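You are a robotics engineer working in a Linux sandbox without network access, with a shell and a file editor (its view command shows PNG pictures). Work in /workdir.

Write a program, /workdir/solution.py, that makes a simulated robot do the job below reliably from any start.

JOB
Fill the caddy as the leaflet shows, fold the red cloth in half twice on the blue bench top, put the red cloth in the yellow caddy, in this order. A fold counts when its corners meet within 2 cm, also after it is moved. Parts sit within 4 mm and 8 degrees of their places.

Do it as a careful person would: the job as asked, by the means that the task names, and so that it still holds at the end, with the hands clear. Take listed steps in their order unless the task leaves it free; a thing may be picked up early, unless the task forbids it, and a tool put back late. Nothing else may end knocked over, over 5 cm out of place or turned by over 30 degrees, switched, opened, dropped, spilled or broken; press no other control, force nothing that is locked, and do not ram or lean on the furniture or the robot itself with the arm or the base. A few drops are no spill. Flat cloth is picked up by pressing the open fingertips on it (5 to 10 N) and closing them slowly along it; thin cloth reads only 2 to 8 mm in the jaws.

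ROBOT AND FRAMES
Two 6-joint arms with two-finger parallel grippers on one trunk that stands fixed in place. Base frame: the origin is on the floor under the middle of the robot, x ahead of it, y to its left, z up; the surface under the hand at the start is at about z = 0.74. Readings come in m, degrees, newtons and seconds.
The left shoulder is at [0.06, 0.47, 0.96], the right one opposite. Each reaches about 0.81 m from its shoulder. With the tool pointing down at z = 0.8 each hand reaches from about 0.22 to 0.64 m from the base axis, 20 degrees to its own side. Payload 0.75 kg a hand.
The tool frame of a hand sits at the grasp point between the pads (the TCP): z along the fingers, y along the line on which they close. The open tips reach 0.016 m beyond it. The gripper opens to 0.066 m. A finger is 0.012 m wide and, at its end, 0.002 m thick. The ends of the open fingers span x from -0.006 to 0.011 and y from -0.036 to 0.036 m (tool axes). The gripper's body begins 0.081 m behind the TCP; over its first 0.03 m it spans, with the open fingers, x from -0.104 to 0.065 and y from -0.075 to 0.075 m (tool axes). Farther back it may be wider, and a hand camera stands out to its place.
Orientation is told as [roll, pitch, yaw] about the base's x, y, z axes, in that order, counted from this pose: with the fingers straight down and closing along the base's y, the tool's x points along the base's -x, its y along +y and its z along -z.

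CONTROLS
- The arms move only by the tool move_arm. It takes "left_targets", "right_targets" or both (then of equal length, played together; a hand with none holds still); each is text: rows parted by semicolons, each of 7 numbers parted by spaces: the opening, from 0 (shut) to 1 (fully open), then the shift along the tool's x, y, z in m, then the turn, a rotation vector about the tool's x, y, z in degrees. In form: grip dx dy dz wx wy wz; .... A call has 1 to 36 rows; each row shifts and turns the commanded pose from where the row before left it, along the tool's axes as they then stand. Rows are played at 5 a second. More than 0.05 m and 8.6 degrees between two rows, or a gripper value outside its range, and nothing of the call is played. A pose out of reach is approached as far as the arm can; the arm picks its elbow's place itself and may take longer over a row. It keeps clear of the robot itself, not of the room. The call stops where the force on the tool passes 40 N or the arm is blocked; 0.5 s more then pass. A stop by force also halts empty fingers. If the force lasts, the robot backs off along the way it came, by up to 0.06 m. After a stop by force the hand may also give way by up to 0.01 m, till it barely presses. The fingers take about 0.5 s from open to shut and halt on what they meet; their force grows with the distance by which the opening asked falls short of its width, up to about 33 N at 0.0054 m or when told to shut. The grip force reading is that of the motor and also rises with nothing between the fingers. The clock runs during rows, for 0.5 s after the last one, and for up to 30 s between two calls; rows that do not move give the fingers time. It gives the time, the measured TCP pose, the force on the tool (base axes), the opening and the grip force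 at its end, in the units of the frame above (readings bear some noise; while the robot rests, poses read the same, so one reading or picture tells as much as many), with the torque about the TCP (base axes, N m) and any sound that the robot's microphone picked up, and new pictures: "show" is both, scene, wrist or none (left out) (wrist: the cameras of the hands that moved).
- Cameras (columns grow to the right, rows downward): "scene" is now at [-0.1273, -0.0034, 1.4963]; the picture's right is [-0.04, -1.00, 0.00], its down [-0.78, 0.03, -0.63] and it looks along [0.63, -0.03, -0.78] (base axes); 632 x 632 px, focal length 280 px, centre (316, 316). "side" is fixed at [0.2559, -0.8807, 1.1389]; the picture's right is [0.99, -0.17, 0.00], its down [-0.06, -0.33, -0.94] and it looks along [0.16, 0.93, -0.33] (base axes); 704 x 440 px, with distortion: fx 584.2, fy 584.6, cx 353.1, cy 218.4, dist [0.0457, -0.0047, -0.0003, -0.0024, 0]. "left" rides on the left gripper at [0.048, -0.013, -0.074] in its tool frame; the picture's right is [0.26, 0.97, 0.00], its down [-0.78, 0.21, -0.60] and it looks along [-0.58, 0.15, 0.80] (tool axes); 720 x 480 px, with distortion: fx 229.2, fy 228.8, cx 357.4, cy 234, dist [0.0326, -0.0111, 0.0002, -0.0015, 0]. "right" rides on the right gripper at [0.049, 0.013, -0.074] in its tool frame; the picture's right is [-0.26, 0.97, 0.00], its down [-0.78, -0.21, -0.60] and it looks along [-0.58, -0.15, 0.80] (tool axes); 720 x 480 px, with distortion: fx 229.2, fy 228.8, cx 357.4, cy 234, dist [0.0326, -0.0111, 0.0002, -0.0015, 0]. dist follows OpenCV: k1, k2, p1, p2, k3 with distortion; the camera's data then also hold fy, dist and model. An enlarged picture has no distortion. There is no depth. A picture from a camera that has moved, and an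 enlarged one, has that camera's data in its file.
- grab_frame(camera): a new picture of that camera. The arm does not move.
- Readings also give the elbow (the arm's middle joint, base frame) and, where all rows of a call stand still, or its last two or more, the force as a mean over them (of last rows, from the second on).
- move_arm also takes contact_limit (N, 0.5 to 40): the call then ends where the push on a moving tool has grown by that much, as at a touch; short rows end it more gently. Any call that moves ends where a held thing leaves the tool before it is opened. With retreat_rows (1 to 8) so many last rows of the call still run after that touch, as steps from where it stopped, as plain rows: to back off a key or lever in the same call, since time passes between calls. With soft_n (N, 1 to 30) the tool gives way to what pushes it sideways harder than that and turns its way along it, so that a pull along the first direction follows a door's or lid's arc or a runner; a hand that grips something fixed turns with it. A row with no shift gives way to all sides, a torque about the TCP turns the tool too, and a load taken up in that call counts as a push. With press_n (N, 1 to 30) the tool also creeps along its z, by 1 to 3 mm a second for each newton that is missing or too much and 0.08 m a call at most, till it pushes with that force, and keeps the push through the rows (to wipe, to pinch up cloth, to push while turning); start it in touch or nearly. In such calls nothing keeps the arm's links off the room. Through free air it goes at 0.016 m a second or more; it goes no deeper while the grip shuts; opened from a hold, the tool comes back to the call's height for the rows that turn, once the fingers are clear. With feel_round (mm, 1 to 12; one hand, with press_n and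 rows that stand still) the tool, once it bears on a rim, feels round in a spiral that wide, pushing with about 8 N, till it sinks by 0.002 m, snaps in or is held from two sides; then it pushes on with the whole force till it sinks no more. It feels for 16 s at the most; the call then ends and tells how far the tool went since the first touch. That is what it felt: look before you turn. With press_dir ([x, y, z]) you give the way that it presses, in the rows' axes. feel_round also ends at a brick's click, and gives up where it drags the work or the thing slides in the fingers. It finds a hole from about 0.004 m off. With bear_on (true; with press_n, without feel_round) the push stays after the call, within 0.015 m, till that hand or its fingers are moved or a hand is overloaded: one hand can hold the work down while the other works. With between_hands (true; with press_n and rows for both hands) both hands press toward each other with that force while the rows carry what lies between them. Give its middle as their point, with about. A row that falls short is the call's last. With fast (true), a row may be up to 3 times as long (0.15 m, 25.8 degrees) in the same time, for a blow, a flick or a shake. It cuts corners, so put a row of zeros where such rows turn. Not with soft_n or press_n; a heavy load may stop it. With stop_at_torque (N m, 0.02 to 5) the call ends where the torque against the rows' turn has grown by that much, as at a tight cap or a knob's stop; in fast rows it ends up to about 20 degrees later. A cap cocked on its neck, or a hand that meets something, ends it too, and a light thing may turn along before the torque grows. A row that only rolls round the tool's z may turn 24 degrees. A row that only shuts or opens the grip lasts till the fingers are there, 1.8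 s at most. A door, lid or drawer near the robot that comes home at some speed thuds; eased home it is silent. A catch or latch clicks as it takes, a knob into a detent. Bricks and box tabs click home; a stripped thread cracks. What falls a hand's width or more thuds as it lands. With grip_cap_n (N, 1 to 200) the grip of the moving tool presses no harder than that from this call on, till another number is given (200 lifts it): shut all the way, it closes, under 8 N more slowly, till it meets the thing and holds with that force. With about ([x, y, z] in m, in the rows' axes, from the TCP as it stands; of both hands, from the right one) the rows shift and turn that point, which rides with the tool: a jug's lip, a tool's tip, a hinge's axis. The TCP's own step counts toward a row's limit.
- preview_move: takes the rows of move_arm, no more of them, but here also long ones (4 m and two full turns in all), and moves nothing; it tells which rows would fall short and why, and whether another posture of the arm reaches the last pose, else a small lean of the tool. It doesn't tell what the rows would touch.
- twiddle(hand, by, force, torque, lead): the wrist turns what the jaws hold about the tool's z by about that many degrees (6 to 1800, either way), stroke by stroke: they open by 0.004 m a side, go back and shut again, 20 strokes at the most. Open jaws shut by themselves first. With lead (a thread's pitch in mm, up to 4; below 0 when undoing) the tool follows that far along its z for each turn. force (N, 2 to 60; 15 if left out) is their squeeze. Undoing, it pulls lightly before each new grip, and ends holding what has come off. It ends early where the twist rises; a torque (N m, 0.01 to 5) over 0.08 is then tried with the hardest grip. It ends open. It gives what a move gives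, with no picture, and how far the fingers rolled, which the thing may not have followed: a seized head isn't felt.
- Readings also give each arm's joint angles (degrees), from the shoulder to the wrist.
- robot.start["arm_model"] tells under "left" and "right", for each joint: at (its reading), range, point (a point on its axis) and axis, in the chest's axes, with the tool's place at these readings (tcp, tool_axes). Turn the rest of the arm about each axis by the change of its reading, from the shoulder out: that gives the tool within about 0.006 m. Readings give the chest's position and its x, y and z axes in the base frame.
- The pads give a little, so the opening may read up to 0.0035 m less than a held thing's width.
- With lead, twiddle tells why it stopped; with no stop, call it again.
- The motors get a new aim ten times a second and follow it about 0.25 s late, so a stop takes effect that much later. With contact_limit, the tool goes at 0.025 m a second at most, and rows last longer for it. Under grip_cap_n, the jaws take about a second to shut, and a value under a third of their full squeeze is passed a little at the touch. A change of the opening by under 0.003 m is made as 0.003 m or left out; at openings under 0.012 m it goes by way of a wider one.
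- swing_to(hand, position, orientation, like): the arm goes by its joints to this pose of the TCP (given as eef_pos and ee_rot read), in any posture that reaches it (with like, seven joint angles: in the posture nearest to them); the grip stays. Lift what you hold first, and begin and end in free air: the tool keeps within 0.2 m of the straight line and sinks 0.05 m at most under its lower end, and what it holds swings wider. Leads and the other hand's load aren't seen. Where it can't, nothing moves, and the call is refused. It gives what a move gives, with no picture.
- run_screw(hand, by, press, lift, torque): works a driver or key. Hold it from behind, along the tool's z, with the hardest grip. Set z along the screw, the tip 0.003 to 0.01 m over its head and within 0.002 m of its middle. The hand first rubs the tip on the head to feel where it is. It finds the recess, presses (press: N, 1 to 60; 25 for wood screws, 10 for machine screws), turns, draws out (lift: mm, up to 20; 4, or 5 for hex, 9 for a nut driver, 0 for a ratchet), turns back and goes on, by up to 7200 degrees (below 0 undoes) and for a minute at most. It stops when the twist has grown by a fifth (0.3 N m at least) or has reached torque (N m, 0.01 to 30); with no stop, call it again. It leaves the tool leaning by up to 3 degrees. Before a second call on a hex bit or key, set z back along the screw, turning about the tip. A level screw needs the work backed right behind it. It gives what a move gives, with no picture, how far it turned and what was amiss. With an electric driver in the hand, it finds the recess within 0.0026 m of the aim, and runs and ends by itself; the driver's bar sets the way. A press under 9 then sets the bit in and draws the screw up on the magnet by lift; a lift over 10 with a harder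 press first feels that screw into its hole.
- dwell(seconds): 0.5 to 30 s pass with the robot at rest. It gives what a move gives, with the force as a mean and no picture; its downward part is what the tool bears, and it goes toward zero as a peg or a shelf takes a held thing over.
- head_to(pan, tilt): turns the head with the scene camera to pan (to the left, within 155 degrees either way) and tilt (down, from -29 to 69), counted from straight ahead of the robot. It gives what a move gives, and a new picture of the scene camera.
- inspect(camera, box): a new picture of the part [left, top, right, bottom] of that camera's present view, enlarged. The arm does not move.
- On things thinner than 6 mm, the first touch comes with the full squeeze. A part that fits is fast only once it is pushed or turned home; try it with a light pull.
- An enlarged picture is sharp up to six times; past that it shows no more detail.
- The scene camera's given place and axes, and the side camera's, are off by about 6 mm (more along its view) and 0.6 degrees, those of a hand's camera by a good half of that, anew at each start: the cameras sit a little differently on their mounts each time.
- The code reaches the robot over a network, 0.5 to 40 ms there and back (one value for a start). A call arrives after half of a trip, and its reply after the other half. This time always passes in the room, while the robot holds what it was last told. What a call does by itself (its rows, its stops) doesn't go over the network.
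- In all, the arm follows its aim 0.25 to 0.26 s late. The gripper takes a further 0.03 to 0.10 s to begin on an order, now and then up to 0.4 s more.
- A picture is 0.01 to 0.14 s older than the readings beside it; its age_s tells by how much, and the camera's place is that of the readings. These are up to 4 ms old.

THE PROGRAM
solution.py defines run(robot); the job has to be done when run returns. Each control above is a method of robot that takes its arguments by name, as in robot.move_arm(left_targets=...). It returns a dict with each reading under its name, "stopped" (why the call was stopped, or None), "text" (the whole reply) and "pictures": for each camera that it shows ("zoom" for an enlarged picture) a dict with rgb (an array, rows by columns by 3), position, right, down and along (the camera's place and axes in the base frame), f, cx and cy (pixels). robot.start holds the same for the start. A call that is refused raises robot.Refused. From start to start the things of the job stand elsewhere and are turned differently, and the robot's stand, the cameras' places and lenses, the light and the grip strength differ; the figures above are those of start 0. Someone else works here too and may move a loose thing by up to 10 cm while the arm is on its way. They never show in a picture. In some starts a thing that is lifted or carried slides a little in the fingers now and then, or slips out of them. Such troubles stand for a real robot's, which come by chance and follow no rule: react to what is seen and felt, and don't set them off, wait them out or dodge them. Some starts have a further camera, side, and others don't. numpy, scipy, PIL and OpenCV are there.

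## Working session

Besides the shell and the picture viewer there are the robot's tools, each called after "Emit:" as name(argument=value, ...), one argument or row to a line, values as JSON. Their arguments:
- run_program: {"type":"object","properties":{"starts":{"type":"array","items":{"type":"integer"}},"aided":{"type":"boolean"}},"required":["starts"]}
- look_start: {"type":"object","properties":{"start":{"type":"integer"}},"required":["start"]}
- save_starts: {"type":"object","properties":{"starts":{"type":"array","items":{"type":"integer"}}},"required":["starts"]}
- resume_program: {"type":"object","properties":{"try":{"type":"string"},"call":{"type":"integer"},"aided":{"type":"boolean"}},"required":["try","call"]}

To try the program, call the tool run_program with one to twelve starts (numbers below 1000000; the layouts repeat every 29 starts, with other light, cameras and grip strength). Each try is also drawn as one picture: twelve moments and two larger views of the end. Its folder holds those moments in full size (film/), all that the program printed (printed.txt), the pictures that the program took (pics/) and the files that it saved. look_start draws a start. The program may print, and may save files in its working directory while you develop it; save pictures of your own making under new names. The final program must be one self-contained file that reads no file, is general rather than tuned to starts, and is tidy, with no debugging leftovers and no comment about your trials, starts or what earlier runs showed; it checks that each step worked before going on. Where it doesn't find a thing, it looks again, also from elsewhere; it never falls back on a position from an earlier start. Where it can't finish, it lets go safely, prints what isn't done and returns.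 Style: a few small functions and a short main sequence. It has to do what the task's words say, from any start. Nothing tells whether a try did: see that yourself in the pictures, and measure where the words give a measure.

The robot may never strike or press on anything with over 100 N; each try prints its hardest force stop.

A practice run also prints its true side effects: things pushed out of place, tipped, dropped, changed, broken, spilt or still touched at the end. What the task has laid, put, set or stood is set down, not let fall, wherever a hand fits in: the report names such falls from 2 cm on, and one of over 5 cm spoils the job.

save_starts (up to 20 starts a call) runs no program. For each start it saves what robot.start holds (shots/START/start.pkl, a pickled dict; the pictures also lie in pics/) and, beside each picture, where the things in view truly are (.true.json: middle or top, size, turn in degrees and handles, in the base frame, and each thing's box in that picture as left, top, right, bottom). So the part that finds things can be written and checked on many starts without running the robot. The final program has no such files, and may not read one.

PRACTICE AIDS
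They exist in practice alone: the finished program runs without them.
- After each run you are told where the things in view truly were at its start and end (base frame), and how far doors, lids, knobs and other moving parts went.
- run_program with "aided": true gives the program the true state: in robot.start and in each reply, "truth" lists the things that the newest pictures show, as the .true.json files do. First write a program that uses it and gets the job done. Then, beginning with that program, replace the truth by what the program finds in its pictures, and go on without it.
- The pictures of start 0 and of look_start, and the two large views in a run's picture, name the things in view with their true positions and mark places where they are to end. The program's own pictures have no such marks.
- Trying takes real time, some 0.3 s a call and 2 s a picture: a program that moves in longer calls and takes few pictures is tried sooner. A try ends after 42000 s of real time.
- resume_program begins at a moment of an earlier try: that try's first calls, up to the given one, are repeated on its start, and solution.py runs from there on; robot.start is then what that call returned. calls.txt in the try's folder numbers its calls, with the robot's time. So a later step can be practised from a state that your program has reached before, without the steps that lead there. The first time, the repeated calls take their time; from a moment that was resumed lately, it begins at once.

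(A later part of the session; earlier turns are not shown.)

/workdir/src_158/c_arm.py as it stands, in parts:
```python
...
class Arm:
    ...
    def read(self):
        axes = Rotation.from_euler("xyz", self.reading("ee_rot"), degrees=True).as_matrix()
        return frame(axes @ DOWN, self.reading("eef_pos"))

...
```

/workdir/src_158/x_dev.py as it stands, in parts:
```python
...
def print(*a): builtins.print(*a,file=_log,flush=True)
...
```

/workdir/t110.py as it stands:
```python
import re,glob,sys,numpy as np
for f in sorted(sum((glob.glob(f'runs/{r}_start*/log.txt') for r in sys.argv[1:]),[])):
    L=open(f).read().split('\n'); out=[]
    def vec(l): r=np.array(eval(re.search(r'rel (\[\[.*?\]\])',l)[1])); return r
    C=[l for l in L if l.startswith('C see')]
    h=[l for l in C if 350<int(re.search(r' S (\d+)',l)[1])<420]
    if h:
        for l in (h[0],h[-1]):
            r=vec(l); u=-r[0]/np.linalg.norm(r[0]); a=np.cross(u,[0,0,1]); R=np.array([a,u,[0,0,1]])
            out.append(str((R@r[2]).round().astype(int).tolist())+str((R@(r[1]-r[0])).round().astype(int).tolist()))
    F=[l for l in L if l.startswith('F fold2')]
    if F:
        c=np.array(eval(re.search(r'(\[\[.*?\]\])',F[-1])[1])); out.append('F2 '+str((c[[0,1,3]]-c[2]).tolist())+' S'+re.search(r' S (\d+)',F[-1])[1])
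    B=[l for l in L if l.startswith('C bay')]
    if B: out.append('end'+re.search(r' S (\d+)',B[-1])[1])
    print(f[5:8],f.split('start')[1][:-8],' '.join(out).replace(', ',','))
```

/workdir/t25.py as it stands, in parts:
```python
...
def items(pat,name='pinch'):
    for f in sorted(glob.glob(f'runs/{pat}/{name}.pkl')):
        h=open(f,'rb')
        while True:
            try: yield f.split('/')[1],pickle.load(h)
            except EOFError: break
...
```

Emit:
run_program(
  starts=[372,369,370,363,349,340,342,367,353,332,326,371],
  aided=true,
)

```text
start 372: the program ran to its end; ended at 598 s after 516 calls; force stops 0; side effects: none; picture: runs/160_start372/film.png
truly, at the start (base frame, m): red capped bottle middle [0.28, -0.271, 0.782], turned 38.0 degrees; green capped bottle middle [0.263, -0.107, 0.782], turned -157.0 degrees; blue capped bottle middle [0.361, -0.404, 0.782], turned 89.0 degrees; purple capped bottle middle [0.434, -0.023, 0.782], turned 118.0 degrees; small spirit bottle middle [0.528, -0.03, 0.785], turned 12.0 degrees; thermometer case middle [0.597, 0.017, 0.807], turned -102.0 degrees; black labelling marker middle [0.607, 0.064, 0.807], turned -102.0 degrees; red cloth middle [0.386, 0.219, 0.741], its own corners [[0.214, 0.403, 0.741], [0.25, 0.022, 0.742], [0.548, 0.041, 0.741], [0.513, 0.421, 0.741]], 100% lying open; blue bench top top [0.56, 0.105, 0.74], turned -90.0 degrees; yellow caddy top [0.51, -0.223, 0.745], turned 166.0 degrees; yellow caddy middle [0.483, -0.216, 0.757], turned 166.0 degrees; pen stand middle [0.602, 0.04, 0.755], turned -102.0 degrees
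truly, at the end (base frame, m): red capped bottle middle [0.41, -0.096, 0.787], turned 40.0 degrees; green capped bottle middle [0.398, -0.14, 0.787], turned 177.0 degrees; blue capped bottle middle [0.386, -0.188, 0.787], turned 108.0 degrees; purple capped bottle middle [0.375, -0.232, 0.787], turned 108.0 degrees; small spirit bottle middle [0.366, -0.268, 0.789], turned 18.0 degrees; thermometer case middle [0.375, -0.302, 0.807], turned -152.0 degrees; black labelling marker middle [0.084, -0.182, 0.053], turned 80.0 degrees; red cloth middle [0.386, 0.219, 0.741], its own corners [[0.214, 0.403, 0.741], [0.25, 0.022, 0.742], [0.548, 0.041, 0.741], [0.513, 0.421, 0.741]], 100% lying open; blue bench top top [0.56, 0.105, 0.74], turned -90.0 degrees; yellow caddy top [0.509, -0.224, 0.745], turned 166.0 degrees; blue cool pack middle [0.31, -0.905, 0.748], turned -6.0 degrees

start 369: the program ran to its end; ended at 691 s after 609 calls; force stops 0; side effects: none; picture: runs/160_start369/film.png
truly, at the start (base frame, m): red capped bottle middle [0.276, -0.443, 0.782], turned 178.0 degrees; green capped bottle middle [0.284, -0.244, 0.782], turned 101.0 degrees; blue capped bottle middle [0.326, -0.587, 0.782], turned 141.0 degrees; purple capped bottle middle [0.334, -0.172, 0.782], turned 89.0 degrees; small spirit bottle middle [0.439, -0.173, 0.785], turned -179.0 degrees; thermometer case middle [0.614, -0.236, 0.807], turned -87.0 degrees; black labelling marker middle [0.612, -0.188, 0.807], turned -87.0 degrees; red cloth middle [0.377, 0.079, 0.741], its own corners [[0.209, 0.266, 0.741], [0.237, -0.115, 0.742], [0.536, -0.102, 0.741], [0.508, 0.278, 0.741]], 100% lying open; blue bench top top [0.56, -0.045, 0.74], turned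 -90.0 degrees; yellow caddy top [0.447, -0.434, 0.745], turned 91.0 degrees; yellow caddy middle [0.447, -0.406, 0.757], turned 91.0 degrees; pen stand middle [0.613, -0.212, 0.755], turned -87.0 degrees
truly, at the end (base frame, m): red capped bottle middle [0.559, -0.331, 0.787], turned -121.0 degrees; green capped bottle middle [0.513, -0.326, 0.787], turned 120.0 degrees; blue capped bottle middle [0.466, -0.321, 0.787], turned -120.0 degrees; purple capped bottle middle [0.419, -0.317, 0.787], turned 52.0 degrees; small spirit bottle middle [0.382, -0.314, 0.789], turned 168.0 degrees; thermometer case middle [0.35, -0.328, 0.807], turned -82.0 degrees; black labelling marker middle [0.353, -0.294, 0.808], turned -93.0 degrees; red cloth middle [0.449, -0.45, 0.753], its own corners [[0.361, -0.519, 0.76], [0.357, -0.503, 0.746], [0.351, -0.51, 0.748], [0.359, -0.516, 0.75]], 27% lying open; blue bench top top [0.56, -0.045, 0.74], turned -90.0 degrees; yellow caddy top [0.448, -0.449, 0.745], turned 85.0 degrees; yellow caddy middle [0.451, -0.421, 0.757], turned 85.0 degrees

start 370: the program ran to its end; ended at 881 s after 725 calls; force stops 0; side effects: none; picture: runs/160_start370/film.png
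truly, at the start (base frame, m): red capped bottle middle [0.297, -0.306, 0.782], turned -107.0 degrees; green capped bottle middle [0.274, -0.135, 0.782], turned -90.0 degrees; blue capped bottle middle [0.319, -0.209, 0.782], turned -173.0 degrees; purple capped bottle middle [0.34, -0.522, 0.782], turned 178.0 degrees; small spirit bottle middle [0.29, -0.4, 0.785], turned 161.0 degrees; thermometer case middle [0.663, -0.127, 0.807], turned -81.0 degrees; black labelling marker middle [0.655, -0.08, 0.807], turned -81.0 degrees; red cloth middle [0.388, 0.114, 0.741], its own corners [[0.209, 0.29, 0.741], [0.261, -0.089, 0.742], [0.558, -0.057, 0.741], [0.506, 0.321, 0.741]], 100% lying open; blue bench top top [0.56, 0.005, 0.74], turned -90.0 degrees; yellow caddy top [0.554, -0.321, 0.745], turned 172.0 degrees; yellow caddy middle [0.526, -0.317, 0.757], turned 172.0 degrees; pen stand middle [0.659, -0.104, 0.755], turned -81.0 degrees; leaflet middle [0.727, 0.201, 0.873], turned -99.0 degrees
truly, at the end (base frame, m): red capped bottle middle [0.463, -0.191, 0.787], turned -141.0 degrees; green capped bottle middle [0.453, -0.236, 0.787], turned -152.0 degrees; blue capped bottle middle [0.442, -0.281, 0.787], turned 161.0 degrees; purple capped bottle middle [0.429, -0.327, 0.787], turned -154.0 degrees; small spirit bottle middle [0.42, -0.364, 0.789], turned 159.0 degrees; thermometer case middle [0.43, -0.397, 0.807], turned -90.0 degrees; black labelling marker middle [0.396, -0.389, 0.808], turned -137.0 degrees; red cloth middle [0.566, -0.327, 0.753], its own corners [[0.631, -0.414, 0.752], [0.626, -0.411, 0.746], [0.627, -0.423, 0.747], [0.634, -0.415, 0.75]], 27% lying open; blue bench top top [0.56, 0.005, 0.74], turned -90.0 degrees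; yellow caddy top [0.564, -0.317, 0.745], turned 166.0 degrees

start 363: the program ran to its end; ended at 655 s after 591 calls; force stops 0; side effects: none; picture: runs/160_start363/film.png
truly, at the start (base frame, m): red capped bottle middle [0.269, -0.39, 0.782], turned 78.0 degrees; green capped bottle middle [0.504, -0.156, 0.782], turned 27.0 degrees; blue capped bottle middle [0.258, -0.124, 0.782], turned -127.0 degrees; purple capped bottle middle [0.266, -0.27, 0.782], turned -100.0 degrees; small spirit bottle middle [0.333, -0.142, 0.785], turned -177.0 degrees; thermometer case middle [0.601, -0.099, 0.807], turned -97.0 degrees; black labelling marker middle [0.606, -0.051, 0.807], turned -97.0 degrees; red cloth middle [0.405, 0.165, 0.741], its own corners [[0.226, 0.342, 0.741], [0.277, -0.037, 0.742], [0.574, -0.007, 0.741], [0.524, 0.372, 0.741]], 100% lying open; blue bench top top [0.56, 0.005, 0.74], turned -90.0 degrees; yellow caddy top [0.47, -0.416, 0.745], turned 52.0 degrees; yellow caddy middle [0.487, -0.394, 0.757], turned 52.0 degrees; pen stand middle [0.603, -0.075, 0.755], turned -97.0 degrees; leaflet middle [0.772, 0.074, 0.873], turned -85.0 degrees
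truly, at the end (base frame, m): red capped bottle middle [0.631, -0.375, 0.787], turned 88.0 degrees; green capped bottle middle [0.594, -0.345, 0.787], turned 17.0 degrees; blue capped bottle middle [0.557, -0.315, 0.787], turned -157.0 degrees; purple capped bottle middle [0.521, -0.285, 0.787], turned -129.0 degrees; small spirit bottle middle [0.493, -0.262, 0.789], turned 161.0 degrees; thermometer case middle [0.458, -0.256, 0.807], turned -106.0 degrees; black labelling marker middle [0.48, -0.23, 0.807], turned -120.0 degrees; red cloth middle [0.472, -0.408, 0.756], its own corners [[0.362, -0.436, 0.752], [0.371, -0.432, 0.746], [0.363, -0.423, 0.746], [0.368, -0.429, 0.75]], 25% lying open; blue bench top top [0.56, 0.005, 0.74], turned -90.0 degrees; yellow caddy top [0.473, -0.412, 0.745], turned 51.0 degrees

start 349: the program ran to its end; ended at 845 s after 719 calls; force stops 0; side effects: none; picture: runs/160_start349/film.png
truly, at the start (base frame, m): red capped bottle middle [0.308, -0.314, 0.782], turned -110.0 degrees; green capped bottle middle [0.263, -0.097, 0.782], turned -115.0 degrees; blue capped bottle middle [0.271, -0.213, 0.782], turned -103.0 degrees; purple capped bottle middle [0.295, -0.425, 0.782], turned 11.0 degrees; small spirit bottle middle [0.258, -0.034, 0.785], turned 154.0 degrees; thermometer case middle [0.597, 0.004, 0.807], turned -104.0 degrees; black labelling marker middle [0.609, 0.05, 0.807], turned -104.0 degrees; red cloth middle [0.398, 0.266, 0.741], its own corners [[0.214, 0.437, 0.741], [0.277, 0.059, 0.742], [0.573, 0.1, 0.741], [0.51, 0.477, 0.741]], 100% lying open; blue bench top top [0.56, 0.105, 0.74], turned -90.0 degrees; yellow caddy top [0.537, -0.219, 0.745], turned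 -163.0 degrees; yellow caddy middle [0.51, -0.227, 0.757], turned -163.0 degrees; pen stand middle [0.603, 0.027, 0.755], turned -104.0 degrees
truly, at the end (base frame, m): red capped bottle middle [0.39, -0.158, 0.787], turned -95.0 degrees; green capped bottle middle [0.404, -0.204, 0.787], turned -136.0 degrees; blue capped bottle middle [0.417, -0.249, 0.787], turned -122.0 degrees; purple capped bottle middle [0.431, -0.293, 0.787], turned 30.0 degrees; small spirit bottle middle [0.441, -0.329, 0.789], turned 100.0 degrees; thermometer case middle [0.466, -0.352, 0.807], turned -102.0 degrees; black labelling marker middle [0.433, -0.362, 0.808], turned -152.0 degrees; red cloth middle [0.531, -0.207, 0.75], its own corners [[0.627, -0.267, 0.751], [0.623, -0.27, 0.746], [0.625, -0.28, 0.746], [0.619, -0.265, 0.749]], 28% lying open; blue bench top top [0.56, 0.105, 0.74], turned -90.0 degrees; yellow caddy top [0.542, -0.217, 0.745], turned -164.0 degrees; blue cool pack middle [0.31, -0.905, 0.748], turned -6.0 degrees

start 340: the program ran to its end; ended at 696 s after 627 calls; force stops 0; side effects: none; picture: runs/160_start340/film.png
truly, at the start (base frame, m): red capped bottle middle [0.276, -0.443, 0.782], turned 178.0 degrees; green capped bottle middle [0.284, -0.244, 0.782], turned 101.0 degrees; blue capped bottle middle [0.326, -0.587, 0.782], turned 141.0 degrees; purple capped bottle middle [0.334, -0.172, 0.782], turned 89.0 degrees; small spirit bottle middle [0.439, -0.173, 0.785], turned -179.0 degrees; thermometer case middle [0.614, -0.236, 0.807], turned -87.0 degrees; black labelling marker middle [0.612, -0.188, 0.807], turned -87.0 degrees; red cloth middle [0.377, 0.079, 0.741], its own corners [[0.209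, 0.266, 0.741], [0.237, -0.115, 0.742], [0.536, -0.102, 0.741], [0.508, 0.278, 0.741]], 100% lying open; blue bench top top [0.56, -0.045, 0.74], turned -90.0 degrees; yellow caddy top [0.447, -0.434, 0.745], turned 91.0 degrees; yellow caddy middle [0.447, -0.406, 0.757], turned 91.0 degrees
truly, at the end (base frame, m): red capped bottle middle [0.561, -0.34, 0.787], turned 135.0 degrees; green capped bottle middle [0.514, -0.334, 0.787], turned 115.0 degrees; blue capped bottle middle [0.468, -0.328, 0.787], turned -136.0 degrees; purple capped bottle middle [0.42, -0.323, 0.787], turned 61.0 degrees; small spirit bottle middle [0.384, -0.319, 0.789], turned 155.0 degrees; thermometer case middle [0.353, -0.332, 0.807], turned -84.0 degrees; black labelling marker middle [0.356, -0.297, 0.808], turned -98.0 degrees; red cloth middle [0.451, -0.453, 0.756], its own corners [[0.369, -0.531, 0.752], [0.373, -0.52, 0.746], [0.364, -0.52, 0.747], [0.375, -0.525, 0.75]], 25% lying open; blue bench top top [0.56, -0.045, 0.74], turned -90.0 degrees; yellow caddy top [0.447, -0.455, 0.745], turned 83.0 degrees; yellow caddy middle [0.45, -0.427, 0.757], turned 83.0 degrees

start 342: the program ran to its end; ended at 667 s after 608 calls; force stops 0; side effects: none; picture: runs/160_start342/film.png
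truly, at the start (base frame, m): red capped bottle middle [0.268, -0.536, 0.782], turned 158.0 degrees; green capped bottle middle [0.476, -0.12, 0.782], turned 154.0 degrees; blue capped bottle middle [0.276, -0.342, 0.782], turned -62.0 degrees; purple capped bottle middle [0.237, -0.421, 0.782], turned -87.0 degrees; small spirit bottle middle [0.385, -0.136, 0.785], turned 146.0 degrees; thermometer case middle [0.615, -0.082, 0.807], turned -71.0 degrees; black labelling marker middle [0.599, -0.037, 0.807], turned -71.0 degrees; red cloth middle [0.385, 0.134, 0.741], its own corners [[0.227, 0.329, 0.741], [0.236, -0.053, 0.742], [0.534, -0.055, 0.741], [0.526, 0.327, 0.741]], 100% lying open; blue bench top top [0.56, 0.005, 0.74], turned -90.0 degrees; yellow caddy top [0.453, -0.36, 0.745], turned 12.0 degrees; yellow caddy middle [0.48, -0.354, 0.757], turned 12.0 degrees; pen stand middle [0.607, -0.06, 0.755], turned -71.0 degrees; leaflet middle [0.773, 0.085, 0.873], turned -90.0 degrees
truly, at the end (base frame, m): red capped bottle middle [0.604, -0.424, 0.787], turned 176.0 degrees; green capped bottle middle [0.594, -0.379, 0.787], turned 125.0 degrees; blue capped bottle middle [0.583, -0.333, 0.787], turned -80.0 degrees; purple capped bottle middle [0.571, -0.287, 0.787], turned -83.0 degrees; small spirit bottle middle [0.563, -0.252, 0.789], turned 121.0 degrees; thermometer case middle [0.539, -0.227, 0.807], turned -80.0 degrees; black labelling marker middle [0.572, -0.218, 0.807], turned -127.0 degrees; red cloth middle [0.466, -0.363, 0.751], its own corners [[0.379, -0.299, 0.751], [0.376, -0.302, 0.746], [0.373, -0.291, 0.746], [0.378, -0.303, 0.75]], 27% lying open; blue bench top top [0.56, 0.005, 0.74], turned -90.0 degrees; yellow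 caddy top [0.457, -0.359, 0.745], turned 14.0 degrees

start 367: the program ran to its end; ended at 753 s after 659 calls; force stops 0; side effects: none; picture: runs/160_start367/film.png
truly, at the start (base frame, m): red capped bottle middle [0.289, -0.35, 0.782], turned 92.0 degrees; green capped bottle middle [0.371, -0.133, 0.782], turned 115.0 degrees; blue capped bottle middle [0.24, -0.276, 0.782], turned -91.0 degrees; purple capped bottle middle [0.265, -0.432, 0.782], turned -9.0 degrees; small spirit bottle middle [0.232, -0.227, 0.785], turned -100.0 degrees; thermometer case middle [0.604, -0.099, 0.807], turned -100.0 degrees; black labelling marker middle [0.612, -0.052, 0.807], turned -100.0 degrees; red cloth middle [0.418, 0.088, 0.741], its own corners [[0.254, 0.279, 0.741], [0.274, -0.103, 0.742], [0.573, -0.097, 0.741], [0.553, 0.285, 0.741]], 100% lying open; blue bench top top [0.56, 0.005, 0.74], turned -90.0 degrees; yellow caddy top [0.509, -0.32, 0.745], turned -172.0 degrees; yellow caddy middle [0.481, -0.324, 0.757], turned -172.0 degrees; pen stand middle [0.608, -0.076, 0.755], turned -100.0 degrees; leaflet middle [0.769, 0.062, 0.873], turned -94.0 degrees
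truly, at the end (base frame, m): red capped bottle middle [0.367, -0.234, 0.787], turned 99.0 degrees; green capped bottle middle [0.372, -0.281, 0.787], turned 94.0 degrees; blue capped bottle middle [0.376, -0.328, 0.787], turned -124.0 degrees; purple capped bottle middle [0.381, -0.375, 0.787], turned -2.0 degrees; small spirit bottle middle [0.384, -0.412, 0.789], turned -155.0 degrees; thermometer case middle [0.404, -0.44, 0.807], turned -95.0 degrees; black labelling marker middle [0.37, -0.442, 0.808], turned -139.0 degrees; red cloth middle [0.502, -0.313, 0.751], its own corners [[0.585, -0.389, 0.752], [0.574, -0.393, 0.746], [0.579, -0.402, 0.747], [0.583, -0.389, 0.75]], 29% lying open; blue bench top top [0.56, 0.005, 0.74], turned -90.0 degrees; yellow caddy top [0.504, -0.32, 0.745], turned -174.0 degrees

start 353: the program ran to its end; ended at 690 s after 593 calls; force stops 0; side effects: none; picture: runs/160_start353/film.png
truly, at the start (base frame, m): red capped bottle middle [0.425, -0.064, 0.782], turned -15.0 degrees; green capped bottle middle [0.255, -0.274, 0.782], turned 129.0 degrees; blue capped bottle middle [0.324, -0.402, 0.782], turned 24.0 degrees; purple capped bottle middle [0.341, -0.031, 0.782], turned 10.0 degrees; small spirit bottle middle [0.258, -0.141, 0.785], turned -146.0 degrees; thermometer case middle [0.545, -0.059, 0.807], turned -55.0 degrees; black labelling marker middle [0.518, -0.02, 0.807], turned -55.0 degrees; red cloth middle [0.401, 0.272, 0.741], its own corners [[0.262, 0.482, 0.741], [0.234, 0.1, 0.742], [0.531, 0.069, 0.741], [0.559, 0.45, 0.741]], 100% lying open; blue bench top top [0.56, 0.105, 0.74], turned -90.0 degrees; yellow caddy top [0.507, -0.285, 0.745], turned 81.0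 degrees; yellow caddy middle [0.511, -0.257, 0.757], turned 81.0 degrees; pen stand middle [0.531, -0.039, 0.755], turned -55.0 degrees
truly, at the end (base frame, m): red capped bottle middle [0.631, -0.193, 0.787], turned -19.0 degrees; green capped bottle middle [0.585, -0.183, 0.787], turned 131.0 degrees; blue capped bottle middle [0.539, -0.171, 0.787], turned 68.0 degrees; purple capped bottle middle [0.492, -0.162, 0.787], turned -16.0 degrees; small spirit bottle middle [0.456, -0.154, 0.789], turned -169.0 degrees; thermometer case middle [0.423, -0.164, 0.807], turned -61.0 degrees; black labelling marker middle [0.432, -0.13, 0.807], turned -60.0 degrees; red cloth middle [0.516, -0.294, 0.753], its own corners [[0.417, -0.345, 0.751], [0.417, -0.333, 0.746], [0.41, -0.34, 0.748], [0.419, -0.347, 0.75]], 28% lying open; blue bench top top [0.56, 0.105, 0.74], turned -90.0 degrees; yellow caddy top [0.506, -0.296, 0.745], turned 78.0 degrees; blue cool pack middle [0.31, -0.905, 0.748], turned -6.0 degrees

start 332: the program ran to its end; ended at 858 s after 717 calls; force stops 0; side effects: none; picture: runs/160_start332/film.png
truly, at the start (base frame, m): red capped bottle middle [0.283, -0.189, 0.782], turned -89.0 degrees; green capped bottle middle [0.312, -0.008, 0.782], turned -150.0 degrees; blue capped bottle middle [0.361, -0.354, 0.782], turned -113.0 degrees; purple capped bottle middle [0.32, -0.129, 0.782], turned 176.0 degrees; small spirit bottle middle [0.489, 0.019, 0.785], turned 104.0 degrees; thermometer case middle [0.65, 0.046, 0.807], turned -92.0 degrees; black labelling marker middle [0.651, 0.094, 0.807], turned -92.0 degrees; red cloth middle [0.447, 0.284, 0.741], its own corners [[0.285, 0.476, 0.741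], [0.302, 0.094, 0.742], [0.6, 0.098, 0.741], [0.583, 0.479, 0.741]], 100% lying open; blue bench top top [0.61, 0.155, 0.74], turned -90.0 degrees; yellow caddy top [0.505, -0.122, 0.745], turned -90.0 degrees; yellow caddy middle [0.505, -0.15, 0.757], turned -90.0 degrees; pen stand middle [0.651, 0.07, 0.755], turned -92.0 degrees
truly, at the end (base frame, m): red capped bottle middle [0.408, -0.248, 0.787], turned -92.0 degrees; green capped bottle middle [0.456, -0.246, 0.787], turned -174.0 degrees; blue capped bottle middle [0.503, -0.243, 0.787], turned -91.0 degrees; purple capped bottle middle [0.549, -0.242, 0.787], turned 141.0 degrees; small spirit bottle middle [0.585, -0.241, 0.789], turned 121.0 degrees; thermometer case middle [0.616, -0.221, 0.807], turned -167.0 degrees; black labelling marker middle [0.617, -0.256, 0.807], turned -144.0 degrees; red cloth middle [0.5, -0.116, 0.753], its own corners [[0.575, -0.033, 0.752], [0.567, -0.036, 0.746], [0.58, -0.034, 0.746], [0.573, -0.036, 0.75]], 27% lying open; blue bench top top [0.61, 0.155, 0.74], turned -90.0 degrees; yellow caddy top [0.502, -0.116, 0.745], turned -88.0 degrees; blue cool pack middle [0.36, -0.855, 0.748], turned -6.0 degrees

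start 326: the program ran to its end; ended at 659 s after 583 calls; force stops 0; side effects: none; picture: runs/160_start326/film.png
truly, at the start (base frame, m): red capped bottle middle [0.364, -0.163, 0.782], turned 6.0 degrees; green capped bottle middle [0.26, -0.416, 0.782], turned 12.0 degrees; blue capped bottle middle [0.33, -0.567, 0.782], turned -50.0 degrees; purple capped bottle middle [0.254, -0.258, 0.782], turned 51.0 degrees; small spirit bottle middle [0.254, -0.187, 0.785], turned 55.0 degrees; thermometer case middle [0.611, -0.166, 0.807], turned -106.0 degrees; black labelling marker middle [0.625, -0.12, 0.807], turned -106.0 degrees; red cloth middle [0.384, 0.06, 0.741], its own corners [[0.226, 0.256, 0.741], [0.234, -0.127, 0.742], [0.533, -0.13, 0.741], [0.525, 0.252, 0.741]], 100% lying open; blue bench top top [0.56, -0.045, 0.74], turned -90.0 degrees; yellow caddy top [0.455, -0.322, 0.745], turned -90.0 degrees; yellow caddy middle [0.455, -0.35, 0.757], turned -90.0 degrees; pen stand middle [0.618, -0.143, 0.755], turned -106.0 degrees; leaflet middle [0.754, 0.155, 0.873], turned -92.0 degrees
truly, at the end (base frame, m): red capped bottle middle [0.354, -0.452, 0.787], turned -43.0 degrees; green capped bottle middle [0.401, -0.452, 0.787], turned -10.0 degrees; blue capped bottle middle [0.448, -0.451, 0.787], turned -33.0 degrees; purple capped bottle middle [0.495, -0.451, 0.787], turned 0.0 degrees; small spirit bottle middle [0.532, -0.45, 0.789], turned -48.0 degrees; thermometer case middle [0.562, -0.433, 0.807], turned -145.0 degrees; black labelling marker middle [0.562, -0.467, 0.808], turned -109.0 degrees; red cloth middle [0.452, -0.324, 0.75], its own corners [[0.527, -0.24, 0.752], [0.533, -0.247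, 0.746], [0.541, -0.246, 0.747], [0.525, -0.247, 0.75]], 28% lying open; blue bench top top [0.56, -0.045, 0.74], turned -90.0 degrees; yellow caddy top [0.452, -0.323, 0.745], turned -89.0 degrees; yellow caddy middle [0.452, -0.351, 0.757], turned -89.0 degrees

start 371: the program ran to its end; ended at 718 s after 632 calls; force stops 0; side effects: none; picture: runs/160_start371/film.png
truly, at the start (base frame, m): red capped bottle middle [0.268, -0.536, 0.782], turned 158.0 degrees; green capped bottle middle [0.476, -0.12, 0.782], turned 154.0 degrees; blue capped bottle middle [0.276, -0.342, 0.782], turned -62.0 degrees; purple capped bottle middle [0.237, -0.421, 0.782], turned -87.0 degrees; small spirit bottle middle [0.385, -0.136, 0.785], turned 146.0 degrees; thermometer case middle [0.615, -0.082, 0.807], turned -71.0 degrees; black labelling marker middle [0.599, -0.037, 0.807], turned -71.0 degrees; red cloth middle [0.385, 0.134, 0.741], its own corners [[0.227, 0.329, 0.741], [0.236, -0.053, 0.742], [0.534, -0.055, 0.741], [0.526, 0.327, 0.741]], 100% lying open; blue bench top top [0.56, 0.005, 0.74], turned -90.0 degrees; yellow caddy top [0.453, -0.36, 0.745], turned 12.0 degrees; yellow caddy middle [0.48, -0.354, 0.757], turned 12.0 degrees; pen stand middle [0.607, -0.06, 0.755], turned -71.0 degrees; leaflet middle [0.773, 0.085, 0.873], turned -90.0 degrees
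truly, at the end (base frame, m): red capped bottle middle [0.596, -0.43, 0.787], turned -175.0 degrees; green capped bottle middle [0.586, -0.385, 0.787], turned 126.0 degrees; blue capped bottle middle [0.576, -0.339, 0.787], turned -70.0 degrees; purple capped bottle middle [0.566, -0.292, 0.787], turned -87.0 degrees; small spirit bottle middle [0.558, -0.257, 0.789], turned 116.0 degrees; thermometer case middle [0.534, -0.231, 0.807], turned -78.0 degrees; black labelling marker middle [0.568, -0.224, 0.808], turned -131.0 degrees; red cloth middle [0.45, -0.358, 0.752], its own corners [[0.355, -0.3, 0.752], [0.363, -0.299, 0.746], [0.357, -0.29, 0.747], [0.355, -0.3, 0.75]], 28% lying open; blue bench top top [0.56, 0.005, 0.74], turned -90.0 degrees; yellow caddy top [0.449, -0.361, 0.745], turned 12.0 degrees
```

```bash
cd /workdir; python3 t110.py 160; python3 t121.py 160 | head -5; grep -h "^ridges" runs/160_*/log.txt | tr '\n' ';' | cut -c1-1500; echo; grep -vE "^(  low|cand|over)" runs/160_start372/log.txt | sed -n '/^loc marker/,$p' | cut -c1-170 | head -40
```

```text
160 326 [-1,-10,2][3,-10,1] [0,-6,12][2,-10,1] F2 [[8,0,7],[7,4,4],[2,-10,1]] S15 end16
160 332 [0,-9,2][8,-9,2] [0,-6,12][8,-9,2] F2 [[9,-3,6],[9,0,4],[8,-9,2]] S12 end13
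160 340 [-1,-11,2][8,-9,2] [-1,-6,13][8,-9,2] F2 [[16,0,6],[15,5,4],[6,-9,2]] S17 end13
160 342 [4,-12,1][1,-12,1] [4,-8,13][1,-12,1] F2 [[-3,-9,7],[1,-2,4],[2,-13,1]] S13 end14
160 349 [-1,-11,2][6,-10,1] [-1,-6,13][6,-10,1] F2 [[8,-3,6],[7,3,4],[6,-10,2]] S13 end16
160 353 [-1,-9,2][10,-8,2] [0,-4,13][11,-8,2] F2 [[18,-1,6],[17,2,4],[10,-8,2]] S19 end15
160 363 [-1,-11,2][2,-11,1] [0,-7,12][2,-11,1] F2 [[5,-8,8],[6,-1,4],[1,-10,2]] S12 end14
160 367 [2,-9,1][11,-8,2] [1,-6,11][11,-8,2] F2 [[14,0,6],[13,2,4],[10,-10,2]] S15 end15
160 369 [0,-9,2][11,-9,2] [0,1,19][9,-8,2] F2 [[13,0,5],[16,0,4],[10,-8,2]] S16 end22
160 370 [6,-11,1][12,-10,2] [7,-3,16][11,-9,2] F2 [[10,-4,6],[15,-3,4],[10,-12,1]] S16 end12
160 371 [1,-10,1][12,-9,2] [3,-5,11][11,-9,2] F2 [[13,-4,6],[14,-2,4],[10,-9,2]] S15 end11
160 372 
F2 [10.1 -2.9  6.3  0.   0.   0.   6.8 -9.8  1.7 10.9  0.7  4. ] sd [5.5 3.1 0.7 0.  0.  0.  3.5 1.5 0.4 4.9 2.5 0. ] 15.0
edge [10.8 -3.8 13.3  0.   0.   0.   7.6 -8.1 -1.   9.6 -1.3 11.9] sd [5.  2.6 1.4 0.  0.  0.  3.2 1.5 1.  5.1 2.8 0.9] 18.8
shut [10.7  0.6 11.7  0.   0.   0.   5.3 -6.8  6.8  9.6  1.9  6.8] sd [5.  2.5 2.  0.  0.  0.  3.  1.8 0.9 5.  2.5 2.2] 17.0
in [ 9.4  0.3  6.6  0.   0.   0.   5.  -7.6  1.5  7.2  2.7  3.9] sd [4.9 3.1 3.6 0.  0.  0.  2.8 2.  0.7 5.3 3.2 0.3] 14.8
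delta sd [2.8 2.2 4.1 0.  0.  0.  1.1 1.1 0.4 1.2 1.9 0.3]
ridges [1, 1] [False False] [220, 229, 525, 517];ridges [0, 1] [False False] [287, 302, 599, 584];ridges [0, 4] [False False] [270, 265, 558, 567];ridges [21, 0] [ True False] [216, 235, 530, 502];ridges [4, 0] [False False] [230, 244, 540, 521];ridges [1, 1] [False False] [221, 227, 523, 517];ridges [16, 0] [ True False] [210, 269, 563, 499];ridges [4, 0] [False False] [237, 269, 566, 529];ridges [1, 5] [False False] [253, 247, 538, 548];ridges [0, 0] [False False] [269, 244, 539, 564];ridges [0, 6] [False False] [249, 245, 535, 545];ridges [0, 0] [False False] [217, 271, 566, 513];ridges [0, 1] [False False] [249, 270, 566, 546];ridges [19, 0] [ True False] [218, 236, 532, 506];ridges [3, 0] [False False] [236, 241, 538, 529];ridges [21, 0] [ True False] [225, 264, 560, 511];ridges [4, 0] [False False] [246, 266, 563, 539];ridges [0, 2] [False False] [222, 235, 530, 519];

loc marker [0.6   0.088 0.744] (array([-1.3,  1.3, -1.5]), -168, 0)
plan left [ 0.34 -0.02  0.74] [ 26. -40. 300.] 
take marker left 0.72 [-1.9  1.5  1.4 -0.6 -0.8  0. ]
shut l t 466.3 [0.598 0.09  0.859] [ 0.  -0.  -1.   0.  -0.1  0.4] F [3.7, -3.4, 4.0] gap 0.0148 24.8
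held 0 0.9 0.9 [ 1.7 -1.5  0.2 -0.7 -1.1  0. ] [ 1.7 -1.5  0.2 -0.7 -1.1  0. ] foot [ 49.   -0.2 102.3] cap [ 1.3 -0.5 -1.2]
held 1 0.88 0.89 [ 0.1 -0.  -0.2  0.1  0.1  0. ] [ 0.  -0.  -0.1  0.   0.   0. ] foot [ 49.1  -0.1 102.6] cap [ 1.  -0.5 -0.8]
eased l t 483.6 [ 0.343 -0.022  0.855] [ 0.1  0.  -0.   0.  -0.  -0.1] F [0.9, -2.3, 7.8] gap 0.0148 24.9
stood marker (array([-6.3,  1.1, -0.5]), -148, 2)
opened l t 486.1 [ 0.343 -0.022  0.855] [-0.4 -0.7  0.  -0.3  0.1  0. ] F [4.2, -6.6, 1.4] gap 0.0426 0.2
TEXT 488.0 heard: thud
Traceback (most recent call last):
  File "solution.py", line 2135, in run
    step(cell)
    ~~~~^^^^^^
  File "solution.py", line 1358, in fill
    raise Trouble(f"not in its hole: {', '.join(part.name for part in left)}")
<run_path>.Trouble: not in its hole: marker

Stopped, because not in its hole: marker. Not done: fill the caddy, fold the cloth, put the cloth in the caddy, check it all.
```

```bash
cd /workdir && cat > t124.py <<'E'
import glob,re,collections,numpy as np
H=collections.Counter(); X=[]
for r in range(118,170):
  for d in sorted(glob.glob(f'runs/{r}_*')):
    try: L=open(d+'/log.txt').read().split('\n')
    except: continue
    for i,l in enumerate(L):
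        if l.startswith('stood') and l.split()[1] in('marker','thermometer'):
            part=l.split()[1]; t=int(l.split()[-1][:-1]); nx=next((m for m in L[i+1:] if m.startswith(('loc','Trace'))),'')
            ok=nx.startswith('loc '+part) and int(nx.split()[-1][:-1])<20
            plan=[m for m in L[:i] if m.startswith('plan')][-1]
            if 'LYING' in plan: continue
            H[part[:2],plan.split()[1][0],t,ok]+=1
            if not ok:
                print(d,plan); print('\n'.join('    '+m[:140] for m in L[i-6:i+3]))
print(sorted(H.items()))
E
python3 t124.py; sed -n '/^4[0-9][0-9] /p' runs/160_start372/calls.txt | awk '$2>476 && $2<492' | tr '\n' ';'; ls runs/160_start372/pics | grep png | awk -F_ '$1>425 && $1<475' | tr '\n' ' '
```

```text
runs/130_start10 plan left [ 0.387 -0.067  0.745] [ 36. -40. 300.] 
      low [ 0.1  0.2 26.8] 0.002 0.9 [-0.2, -0.5, 4.0]
      low [ 0.7 -0.6 25.4] 0.002 1.4 [1.1, -3.5, 5.0]
      low [ 0.6 -0.4 23.4] 0.002 1.5 [2.1, -2.8, 4.1]
      low [-0.3 -0.6 20.6] 0.002 0.8 [-0.4, 0.1, 2.9]
      low [-0.  -1.4 20.3] 0.002 2.5 [2.0, -5.1, 5.9]
      low [-0.1 -1.5 20.4] 0.002 4.7 [-7.4, 9.5, 4.6]
    stood thermometer (array([-89.6, 361.4,  59.5]), -78, 89)
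    over 239 0.2
    cand thermometer 0.003 0.14 [ 0.478 -0.541  0.739] [-0.001 -0.002  1.   ]
runs/133_start5 plan right [ 0.429 -0.125  0.745] [ 0. 10. 40.] 
      low [ 1.3  1.  28.7] 0.002 1.4 [4.6, 5.5, 2.7]
      low [ 1.3  1.  28. ] 0.002 2.6 [0.6, 0.4, 3.3]
      low [-0.5 -0.7 25.6] 0.002 2.0 [2.4, 3.2, 2.8]
      low [-0.6 -0.8 25.5] 0.002 3.7 [0.3, -0.8, 2.0]
      low [-0.9 -1.3 24.2] 0.002 4.0 [-3.8, -4.8, 2.6]
      low [ 2.4  2.2 24.3] 0.002 5.6 [2.3, 3.6, 4.4]
    stood marker (array([ 2.1,  3.3, -9.5]), 140, 177)
    TEXT 371.7 heard: thud
    the marker isn't seen in the fingers; trying again
runs/133_start5 plan right [ 0.429 -0.125  0.745] [ 0. 50. 40.] 
      low [-1.1 -0.3  4.5] 0.002 1.3 [-2.4, -1.1, 2.3]
      low [-0.7 -0.3  2.4] 0.002 0.7 [-3.2, -2.6, 3.3]
      low [ 0.3 -0.2  1.3] 0.002 1.1 [-3.9, -3.6, 5.0]
      low [0.4 0.  1.3] 0.002 2.6 [-1.3, -3.1, 8.2]
      low [1.2 0.8 1.2] 0.002 3.8 [-2.2, -2.7, 8.3]
      low [1.7 1.3 1.1] 0.002 5.0 [-2.7, -3.9, 11.7]
    stood marker (array([-1.4, -0.6, -0.5]), -58, 176)
    the marker doesn't go into its hole; trying again
    over 247 0.3
runs/137_start271 plan right [ 0.461 -0.111  0.745] [44. 40. 40.] 
      low [-0.3 -0.5 26.1] 0.002 0.0 [-0.4, 2.4, 4.1]
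      low [-0.9  0.6 23.9] 0.002 0.0 [0.4, 2.6, 3.6]
      low [-1.6  1.2 22.3] 0.002 0.3 [-0.8, 1.4, 5.0]
      low [-0.3  1.3 22.5] 0.002 2.4 [0.9, 2.8, 6.0]
      low [-0.8  2.7 22.2] 0.002 4.2 [-0.4, 3.5, 7.4]
      low [ 1.3 -0.9 22.3] 0.002 6.4 [-3.4, -0.7, 9.8]
    stood thermometer (array([-2. ,  1. , -0.5]), -176, 2)
    over 173 1.0
    cand thermometer 0.003 0.05 [ 0.604 -0.618  0.743] [ 0.003 -0.003  1.   ]
runs/138_start279 plan left [ 0.4  -0.06  0.74] [ 30. -30. 300.] 
      low [-0.7  0.9 22.2] 0.002 0.0 [-1.9, 1.4, 3.5]
      low [ 0.6 -1.4 22.4] 0.002 1.9 [2.3, -4.9, 4.3]
      low [ 1.  -1.5 20.2] 0.002 1.9 [4.9, -8.4, 7.0]
      low [ 1.1 -2.  20.2] 0.002 4.1 [-0.7, 0.9, 6.8]
      low [ 1.1 -1.5 20.2] 0.002 6.2 [1.9, -3.9, 7.3]
    eased l t 361.2 [ 0.402 -0.061  0.855] [-0.1  0.1 -0.  -0.   0.1 -0. ] F [2.3, -4.5, 6.6] gap 0.0148 19.9
    stood marker (array([-0.1,  2.5, -0.5]), -154, 2)
    opened l t 363.5 [ 0.402 -0.061  0.855] [-0.  -0.1  0.  -0.   0.   0. ] F [-2.5, 3.2, -1.0] gap 0.0429 0.0
    TEXT 365.5 heard: thud, thud
runs/142_start271 plan 10 left [ 0.381 -0.11   0.745] [ 38. 300.]
      low [ 0.4 -1.6 24.3] 0.002 3.1 [0.6, -0.7, 3.8]
      P c 113 hand off [-2.6 -2.9 -0.1] [ 0.  -0.1 -0.3] est tilt [-0.3 -0. ] fit [-0.8 -0.1] vis [-1.  -0.1] footz 7.4 1 [0.374, -0.111, 0.808]
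      low [ 1.2 -0.8 22.4] 0.002 3.4 [1.5, -3.2, 4.9]
      P c 110 hand off [-2.5 -2.2  0.3] [-0.1  0.1 -0.2] est tilt [-0.4 -0. ] fit [-1.  -0.3] vis [-0.9 -0.2] footz 7.0 1 [0.374, -0.111, 0.808]
      low [ 1.7 -1.1 22. ] 0.002 5.1 [-4.0, 6.9, 6.0]
    eased l t 62.9 [ 0.381 -0.11   0.858] [-0.5  0.1  0.1  0.2 -0.1  0.1] F [-3.9, 8.3, 3.3] gap 0.0146 22.3
    stood marker (array([ 1. ,  1. , -0.5]), -156, 0)
      P eased 111 hand off [-2.4 -2.2  0.1] [-0.1  0.  -0.3] est tilt [-0.2 -0.2] fit [ 0.  -0.2] vis [ 0.  -0.1] footz 7.0 0 [0.374, -0.111, 0.
      P open 131 hand off [-2.5 -2.2 -0.4] [ 0.1  0.1 -0.3] est tilt [ 0.2 -0. ] fit [-0.  -0.8] vis [ 0.1 -0.9] footz 5.1 0 [0.373, -0.111, 0.8
runs/142_start275 plan 14 right [ 0.526 -0.216  0.745] [34. 30.]
      low [ 0.9 -0.5 22.2] 0.002 2.0 [-6.6, -4.5, 6.2]
      P c 36 hand off [-0.8 -2.  -0.8] [-0.2  0.  -0.3] est tilt [-0.5 -0.3] fit [ 1.1 -0.6] vis [ 1.1 -0.4] footz 7.2 2 [0.537, -0.213, 0.808]
      low [ 2.2  0.4 22.2] 0.002 3.9 [-2.2, -2.9, 7.3]
      P c 36 hand off [-0.9 -2.2 -0.8] [-0.1  0.  -0.5] est tilt [-0.8 -0.1] fit [ 0.2 -0.2] vis [ 0.3 -0.1] footz 7.2 2 [0.537, -0.213, 0.808]
      low [ 3.3  1.2 22.2] 0.002 6.2 [-0.1, -1.1, 7.8]
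    eased r t 61.8 [ 0.528 -0.217  0.859] [ 0.3 -0.3 -0.1  0.  -0.  -0.8] F [0.0, -0.4, 6.0] gap 0.0145 21.7
    stood marker (array([-2. ,  3. , -0.5]), -169, 2)
      P eased 36 hand off [-0.9 -1.8 -0.8] [-0.2  0.  -0.2] est tilt [-0.8 -0.1] fit [ 0.4 -0.3] vis [ 0.4 -0.1] footz 7.2 2 [0.537, -0.213, 0.8
      P open 36 hand off [-0.7 -2.  -0.7] [-0.3  0.1 -0.4] est tilt [-0.5  0.1] fit [-0.6  0.1] vis [-0.5  0.4] footz 5.9 1 [0.533, -0.214, 0.80
runs/142_start276 plan 15 right [ 0.46 -0.12  0.74] [38. 40.]
      low [ 2.8  0.9 21.2] 0.002 1.5 [-0.4, 2.6, 5.4]
      P c 22 hand off [-2.   2.1 -0.6] [0.4 0.3 0.3] est tilt [-0.3 -0.1] fit [ 0.2 -0.3] vis [ 0.5 -0.7] footz 1.1 1 [0.455, -0.125, 0.803]
      low [ 3.   1.  21.1] 0.002 4.1 [-0.6, -2.1, 7.7]
      P c 23 hand off [-2.   2.1 -0.6] [0.4 0.2 0.3] est tilt [-0.2 -0.2] fit [ 0.2 -0.2] vis [ 0.4 -0.6] footz 1.1 1 [0.455, -0.125, 0.803]
      low [ 2.4  1.  21.1] 0.002 6.7 [-2.5, -2.3, 9.4]
    eased r t 62.6 [ 0.464 -0.117  0.853] [-0.1  0.1 -0.  -0.1  0.  -0.1] F [-2.9, -3.1, 7.2] gap 0.0143 22.3
    stood marker (array([-0.1, -1.5, -0.5]), -173, 1)
      P eased 24 hand off [-1.9  2.3 -0.8] [0.3 0.2 0.3] est tilt [-0.1 -0.1] fit [ 0.3 -0.2] vis [ 0.6 -0.5] footz 1.1 1 [0.455, -0.125, 0.803]
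      P open 28 hand off [-2.   2.4 -0.4] [0.3 0.2 0.3] est tilt [ 0.9 -0.1] fit [-0.6 -0.6] vis [-0.4 -0.9] footz -4.9 1 [0.453, -0.126, 0.803]
runs/142_start279 plan 18 left [ 0.4  -0.06  0.74] [ 28. 300.]
      low [ 0.1 -1.5 20.1] 0.002 2.1 [-3.1, 5.4, 1.6]
      P c 167 hand off [1.5 0.4 1. ] [-0.1  0.1 -0.1] est tilt [0.3 0.2] fit [0.7 0.1] vis [0.8 0.2] footz -0.3 2 [0.403, -0.069, 0.803]
      low [ 0.1 -2.1 19.7] 0.002 3.2 [6.3, -10.6, 6.9]
      P c 168 hand off [1.5 0.6 1. ] [-0.2  0.1 -0.2] est tilt [0.5 0.2] fit [1.2 0.4] vis [1.2 0.5] footz -0.3 2 [0.403, -0.068, 0.803]
      low [-0.2 -1.3 19.7] 0.002 4.5 [-4.3, 4.8, 3.0]
    eased l t 71.4 [ 0.403 -0.065  0.854] [-0.2  0.2 -0.   0.1 -0.   0. ] F [-2.8, 5.1, 3.1] gap 0.0148 20.1
    stood marker (array([-1.2,  5.5, -0.5]), -153, 2)
      P eased 172 hand off [1.5 0.5 1. ] [-0.2  0.1 -0.2] est tilt [0.6 0.1] fit [0.7 0.3] vis [0.8 0.5] footz -0.3 2 [0.403, -0.068, 0.803]
      P open 130 hand off [1.6 0.7 0.9] [-0.2  0.1 -0.2] est tilt [0.6 0.1] fit [-0.6 -1.3] vis [-0.5 -1.1] footz -0.4 2 [0.399, -0.066, 0.803]
runs/144_start281 plan right [ 0.4  -0.06  0.74] [34. 40. 50.] 
      low [ 2.3  2.5 27. ] 0.002 2.5 [-1.6, -2.1, 2.5]
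      low [ 0.  -0.  24.9] 0.002 2.4 [-3.7, -5.5, 0.5]
      low [-0.2 -0.1 24. ] 0.002 2.8 [-8.2, -10.6, 1.6]
      low [ 0.1  0.5 24.2] 0.002 4.2 [-8.2, -9.7, 4.2]
      low [ 0.3  0.8 24.1] 0.002 5.3 [-7.6, -9.0, 6.0]
    eased r t 252.2 [ 0.408 -0.052  0.873] [ 1.   0.6  0.3  0.2 -0.2  0. ] F [1.6, 1.2, 0.5] gap 0.0147 22.4
    stood thermometer (array([-0.5, -0.6, -0.5]), 164, 7)
    opened r t 253.8 [ 0.408 -0.05   0.873] [ 0.1  1.2  0.1  0.4 -0.1 -0.1] F [3.8, 5.0, 2.6] gap 0.0426 0.0
    over 178 0.7
runs/160_start372 plan left [ 0.34 -0.02  0.74] [ 26. -40. 300.] 
      low [-0.2 -0.  24.4] 0.002 0.6 [2.1, -2.7, 4.8]
      low [ 0.   0.1 22.3] 0.002 0.4 [1.1, -1.8, 4.4]
      low [ 0.8 -1.  21.7] 0.002 1.8 [1.4, -1.2, 6.2]
      low [ 1.4 -1.5 21.7] 0.002 3.8 [0.9, -0.5, 7.8]
      low [ 2.3 -2.9 21.9] 0.002 6.1 [4.7, -6.3, 9.8]
    eased l t 483.6 [ 0.343 -0.022  0.855] [ 0.1  0.  -0.   0.  -0.  -0.1] F [0.9, -2.3, 7.8] gap 0.0148 24.9
    stood marker (array([-6.3,  1.1, -0.5]), -148, 2)
    opened l t 486.1 [ 0.343 -0.022  0.855] [-0.4 -0.7  0.  -0.3  0.1  0. ] F [4.2, -6.6, 1.4] gap 0.0426 0.2
    TEXT 488.0 heard: thud
[(('ma', '1', 0, False), 1), (('ma', '1', 1, False), 1), (('ma', '1', 2, False), 2), (('ma', 'l', 0, True), 13), (('ma', 'l', 1, True), 47), (('ma', 'l', 2, False), 2), (('ma', 'l', 2, True), 12), (('ma', 'l', 3, True), 1), (('ma', 'r', 0, True), 4), (('ma', 'r', 1, True), 24), (('ma', 'r', 2, True), 8), (('ma', 'r', 3, True), 1), (('ma', 'r', 176, False), 1), (('ma', 'r', 177, False), 1), (('th', 'l', 0, True), 13), (('th', 'l', 1, True), 18), (('th', 'l', 2, True), 10), (('th', 'l', 89, False), 1), (('th', 'r', 0, True), 10), (('th', 'r', 1, True), 22), (('th', 'r', 2, False), 1), (('th', 'r', 2, True), 13), (('th', 'r', 7, False), 1)]
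400 477.7 s move_arm;401 478.5 s move_arm;402 479.2 s move_arm;403 479.9 s move_arm;404 480.7 s move_arm;405 481.4 s move_arm;406 482.2 s move_arm;407 482.9 s move_arm;408 483.6 s move_arm;409 483.7 s inspect;410 486.1 s move_arm;411 488.0 s move_arm;412 490.5 s swing_to;413 490.5 s inspect;414 491.0 s inspect;415 491.6 s inspect;426_zoom.png 427_zoom.png 430_zoom.png 437_zoom.png 439_zoom.png 451_zoom.png 455_zoom.png 456_zoom.png 457_zoom.png 458_zoom.png 459_zoom.png 461_zoom.png 462_zoom.png 463_zoom.png 464_zoom.png 465_zoom.png 469_zoom.png 470_zoom.png 471_zoom.png 472_zoom.png 473_zoom.png 
```

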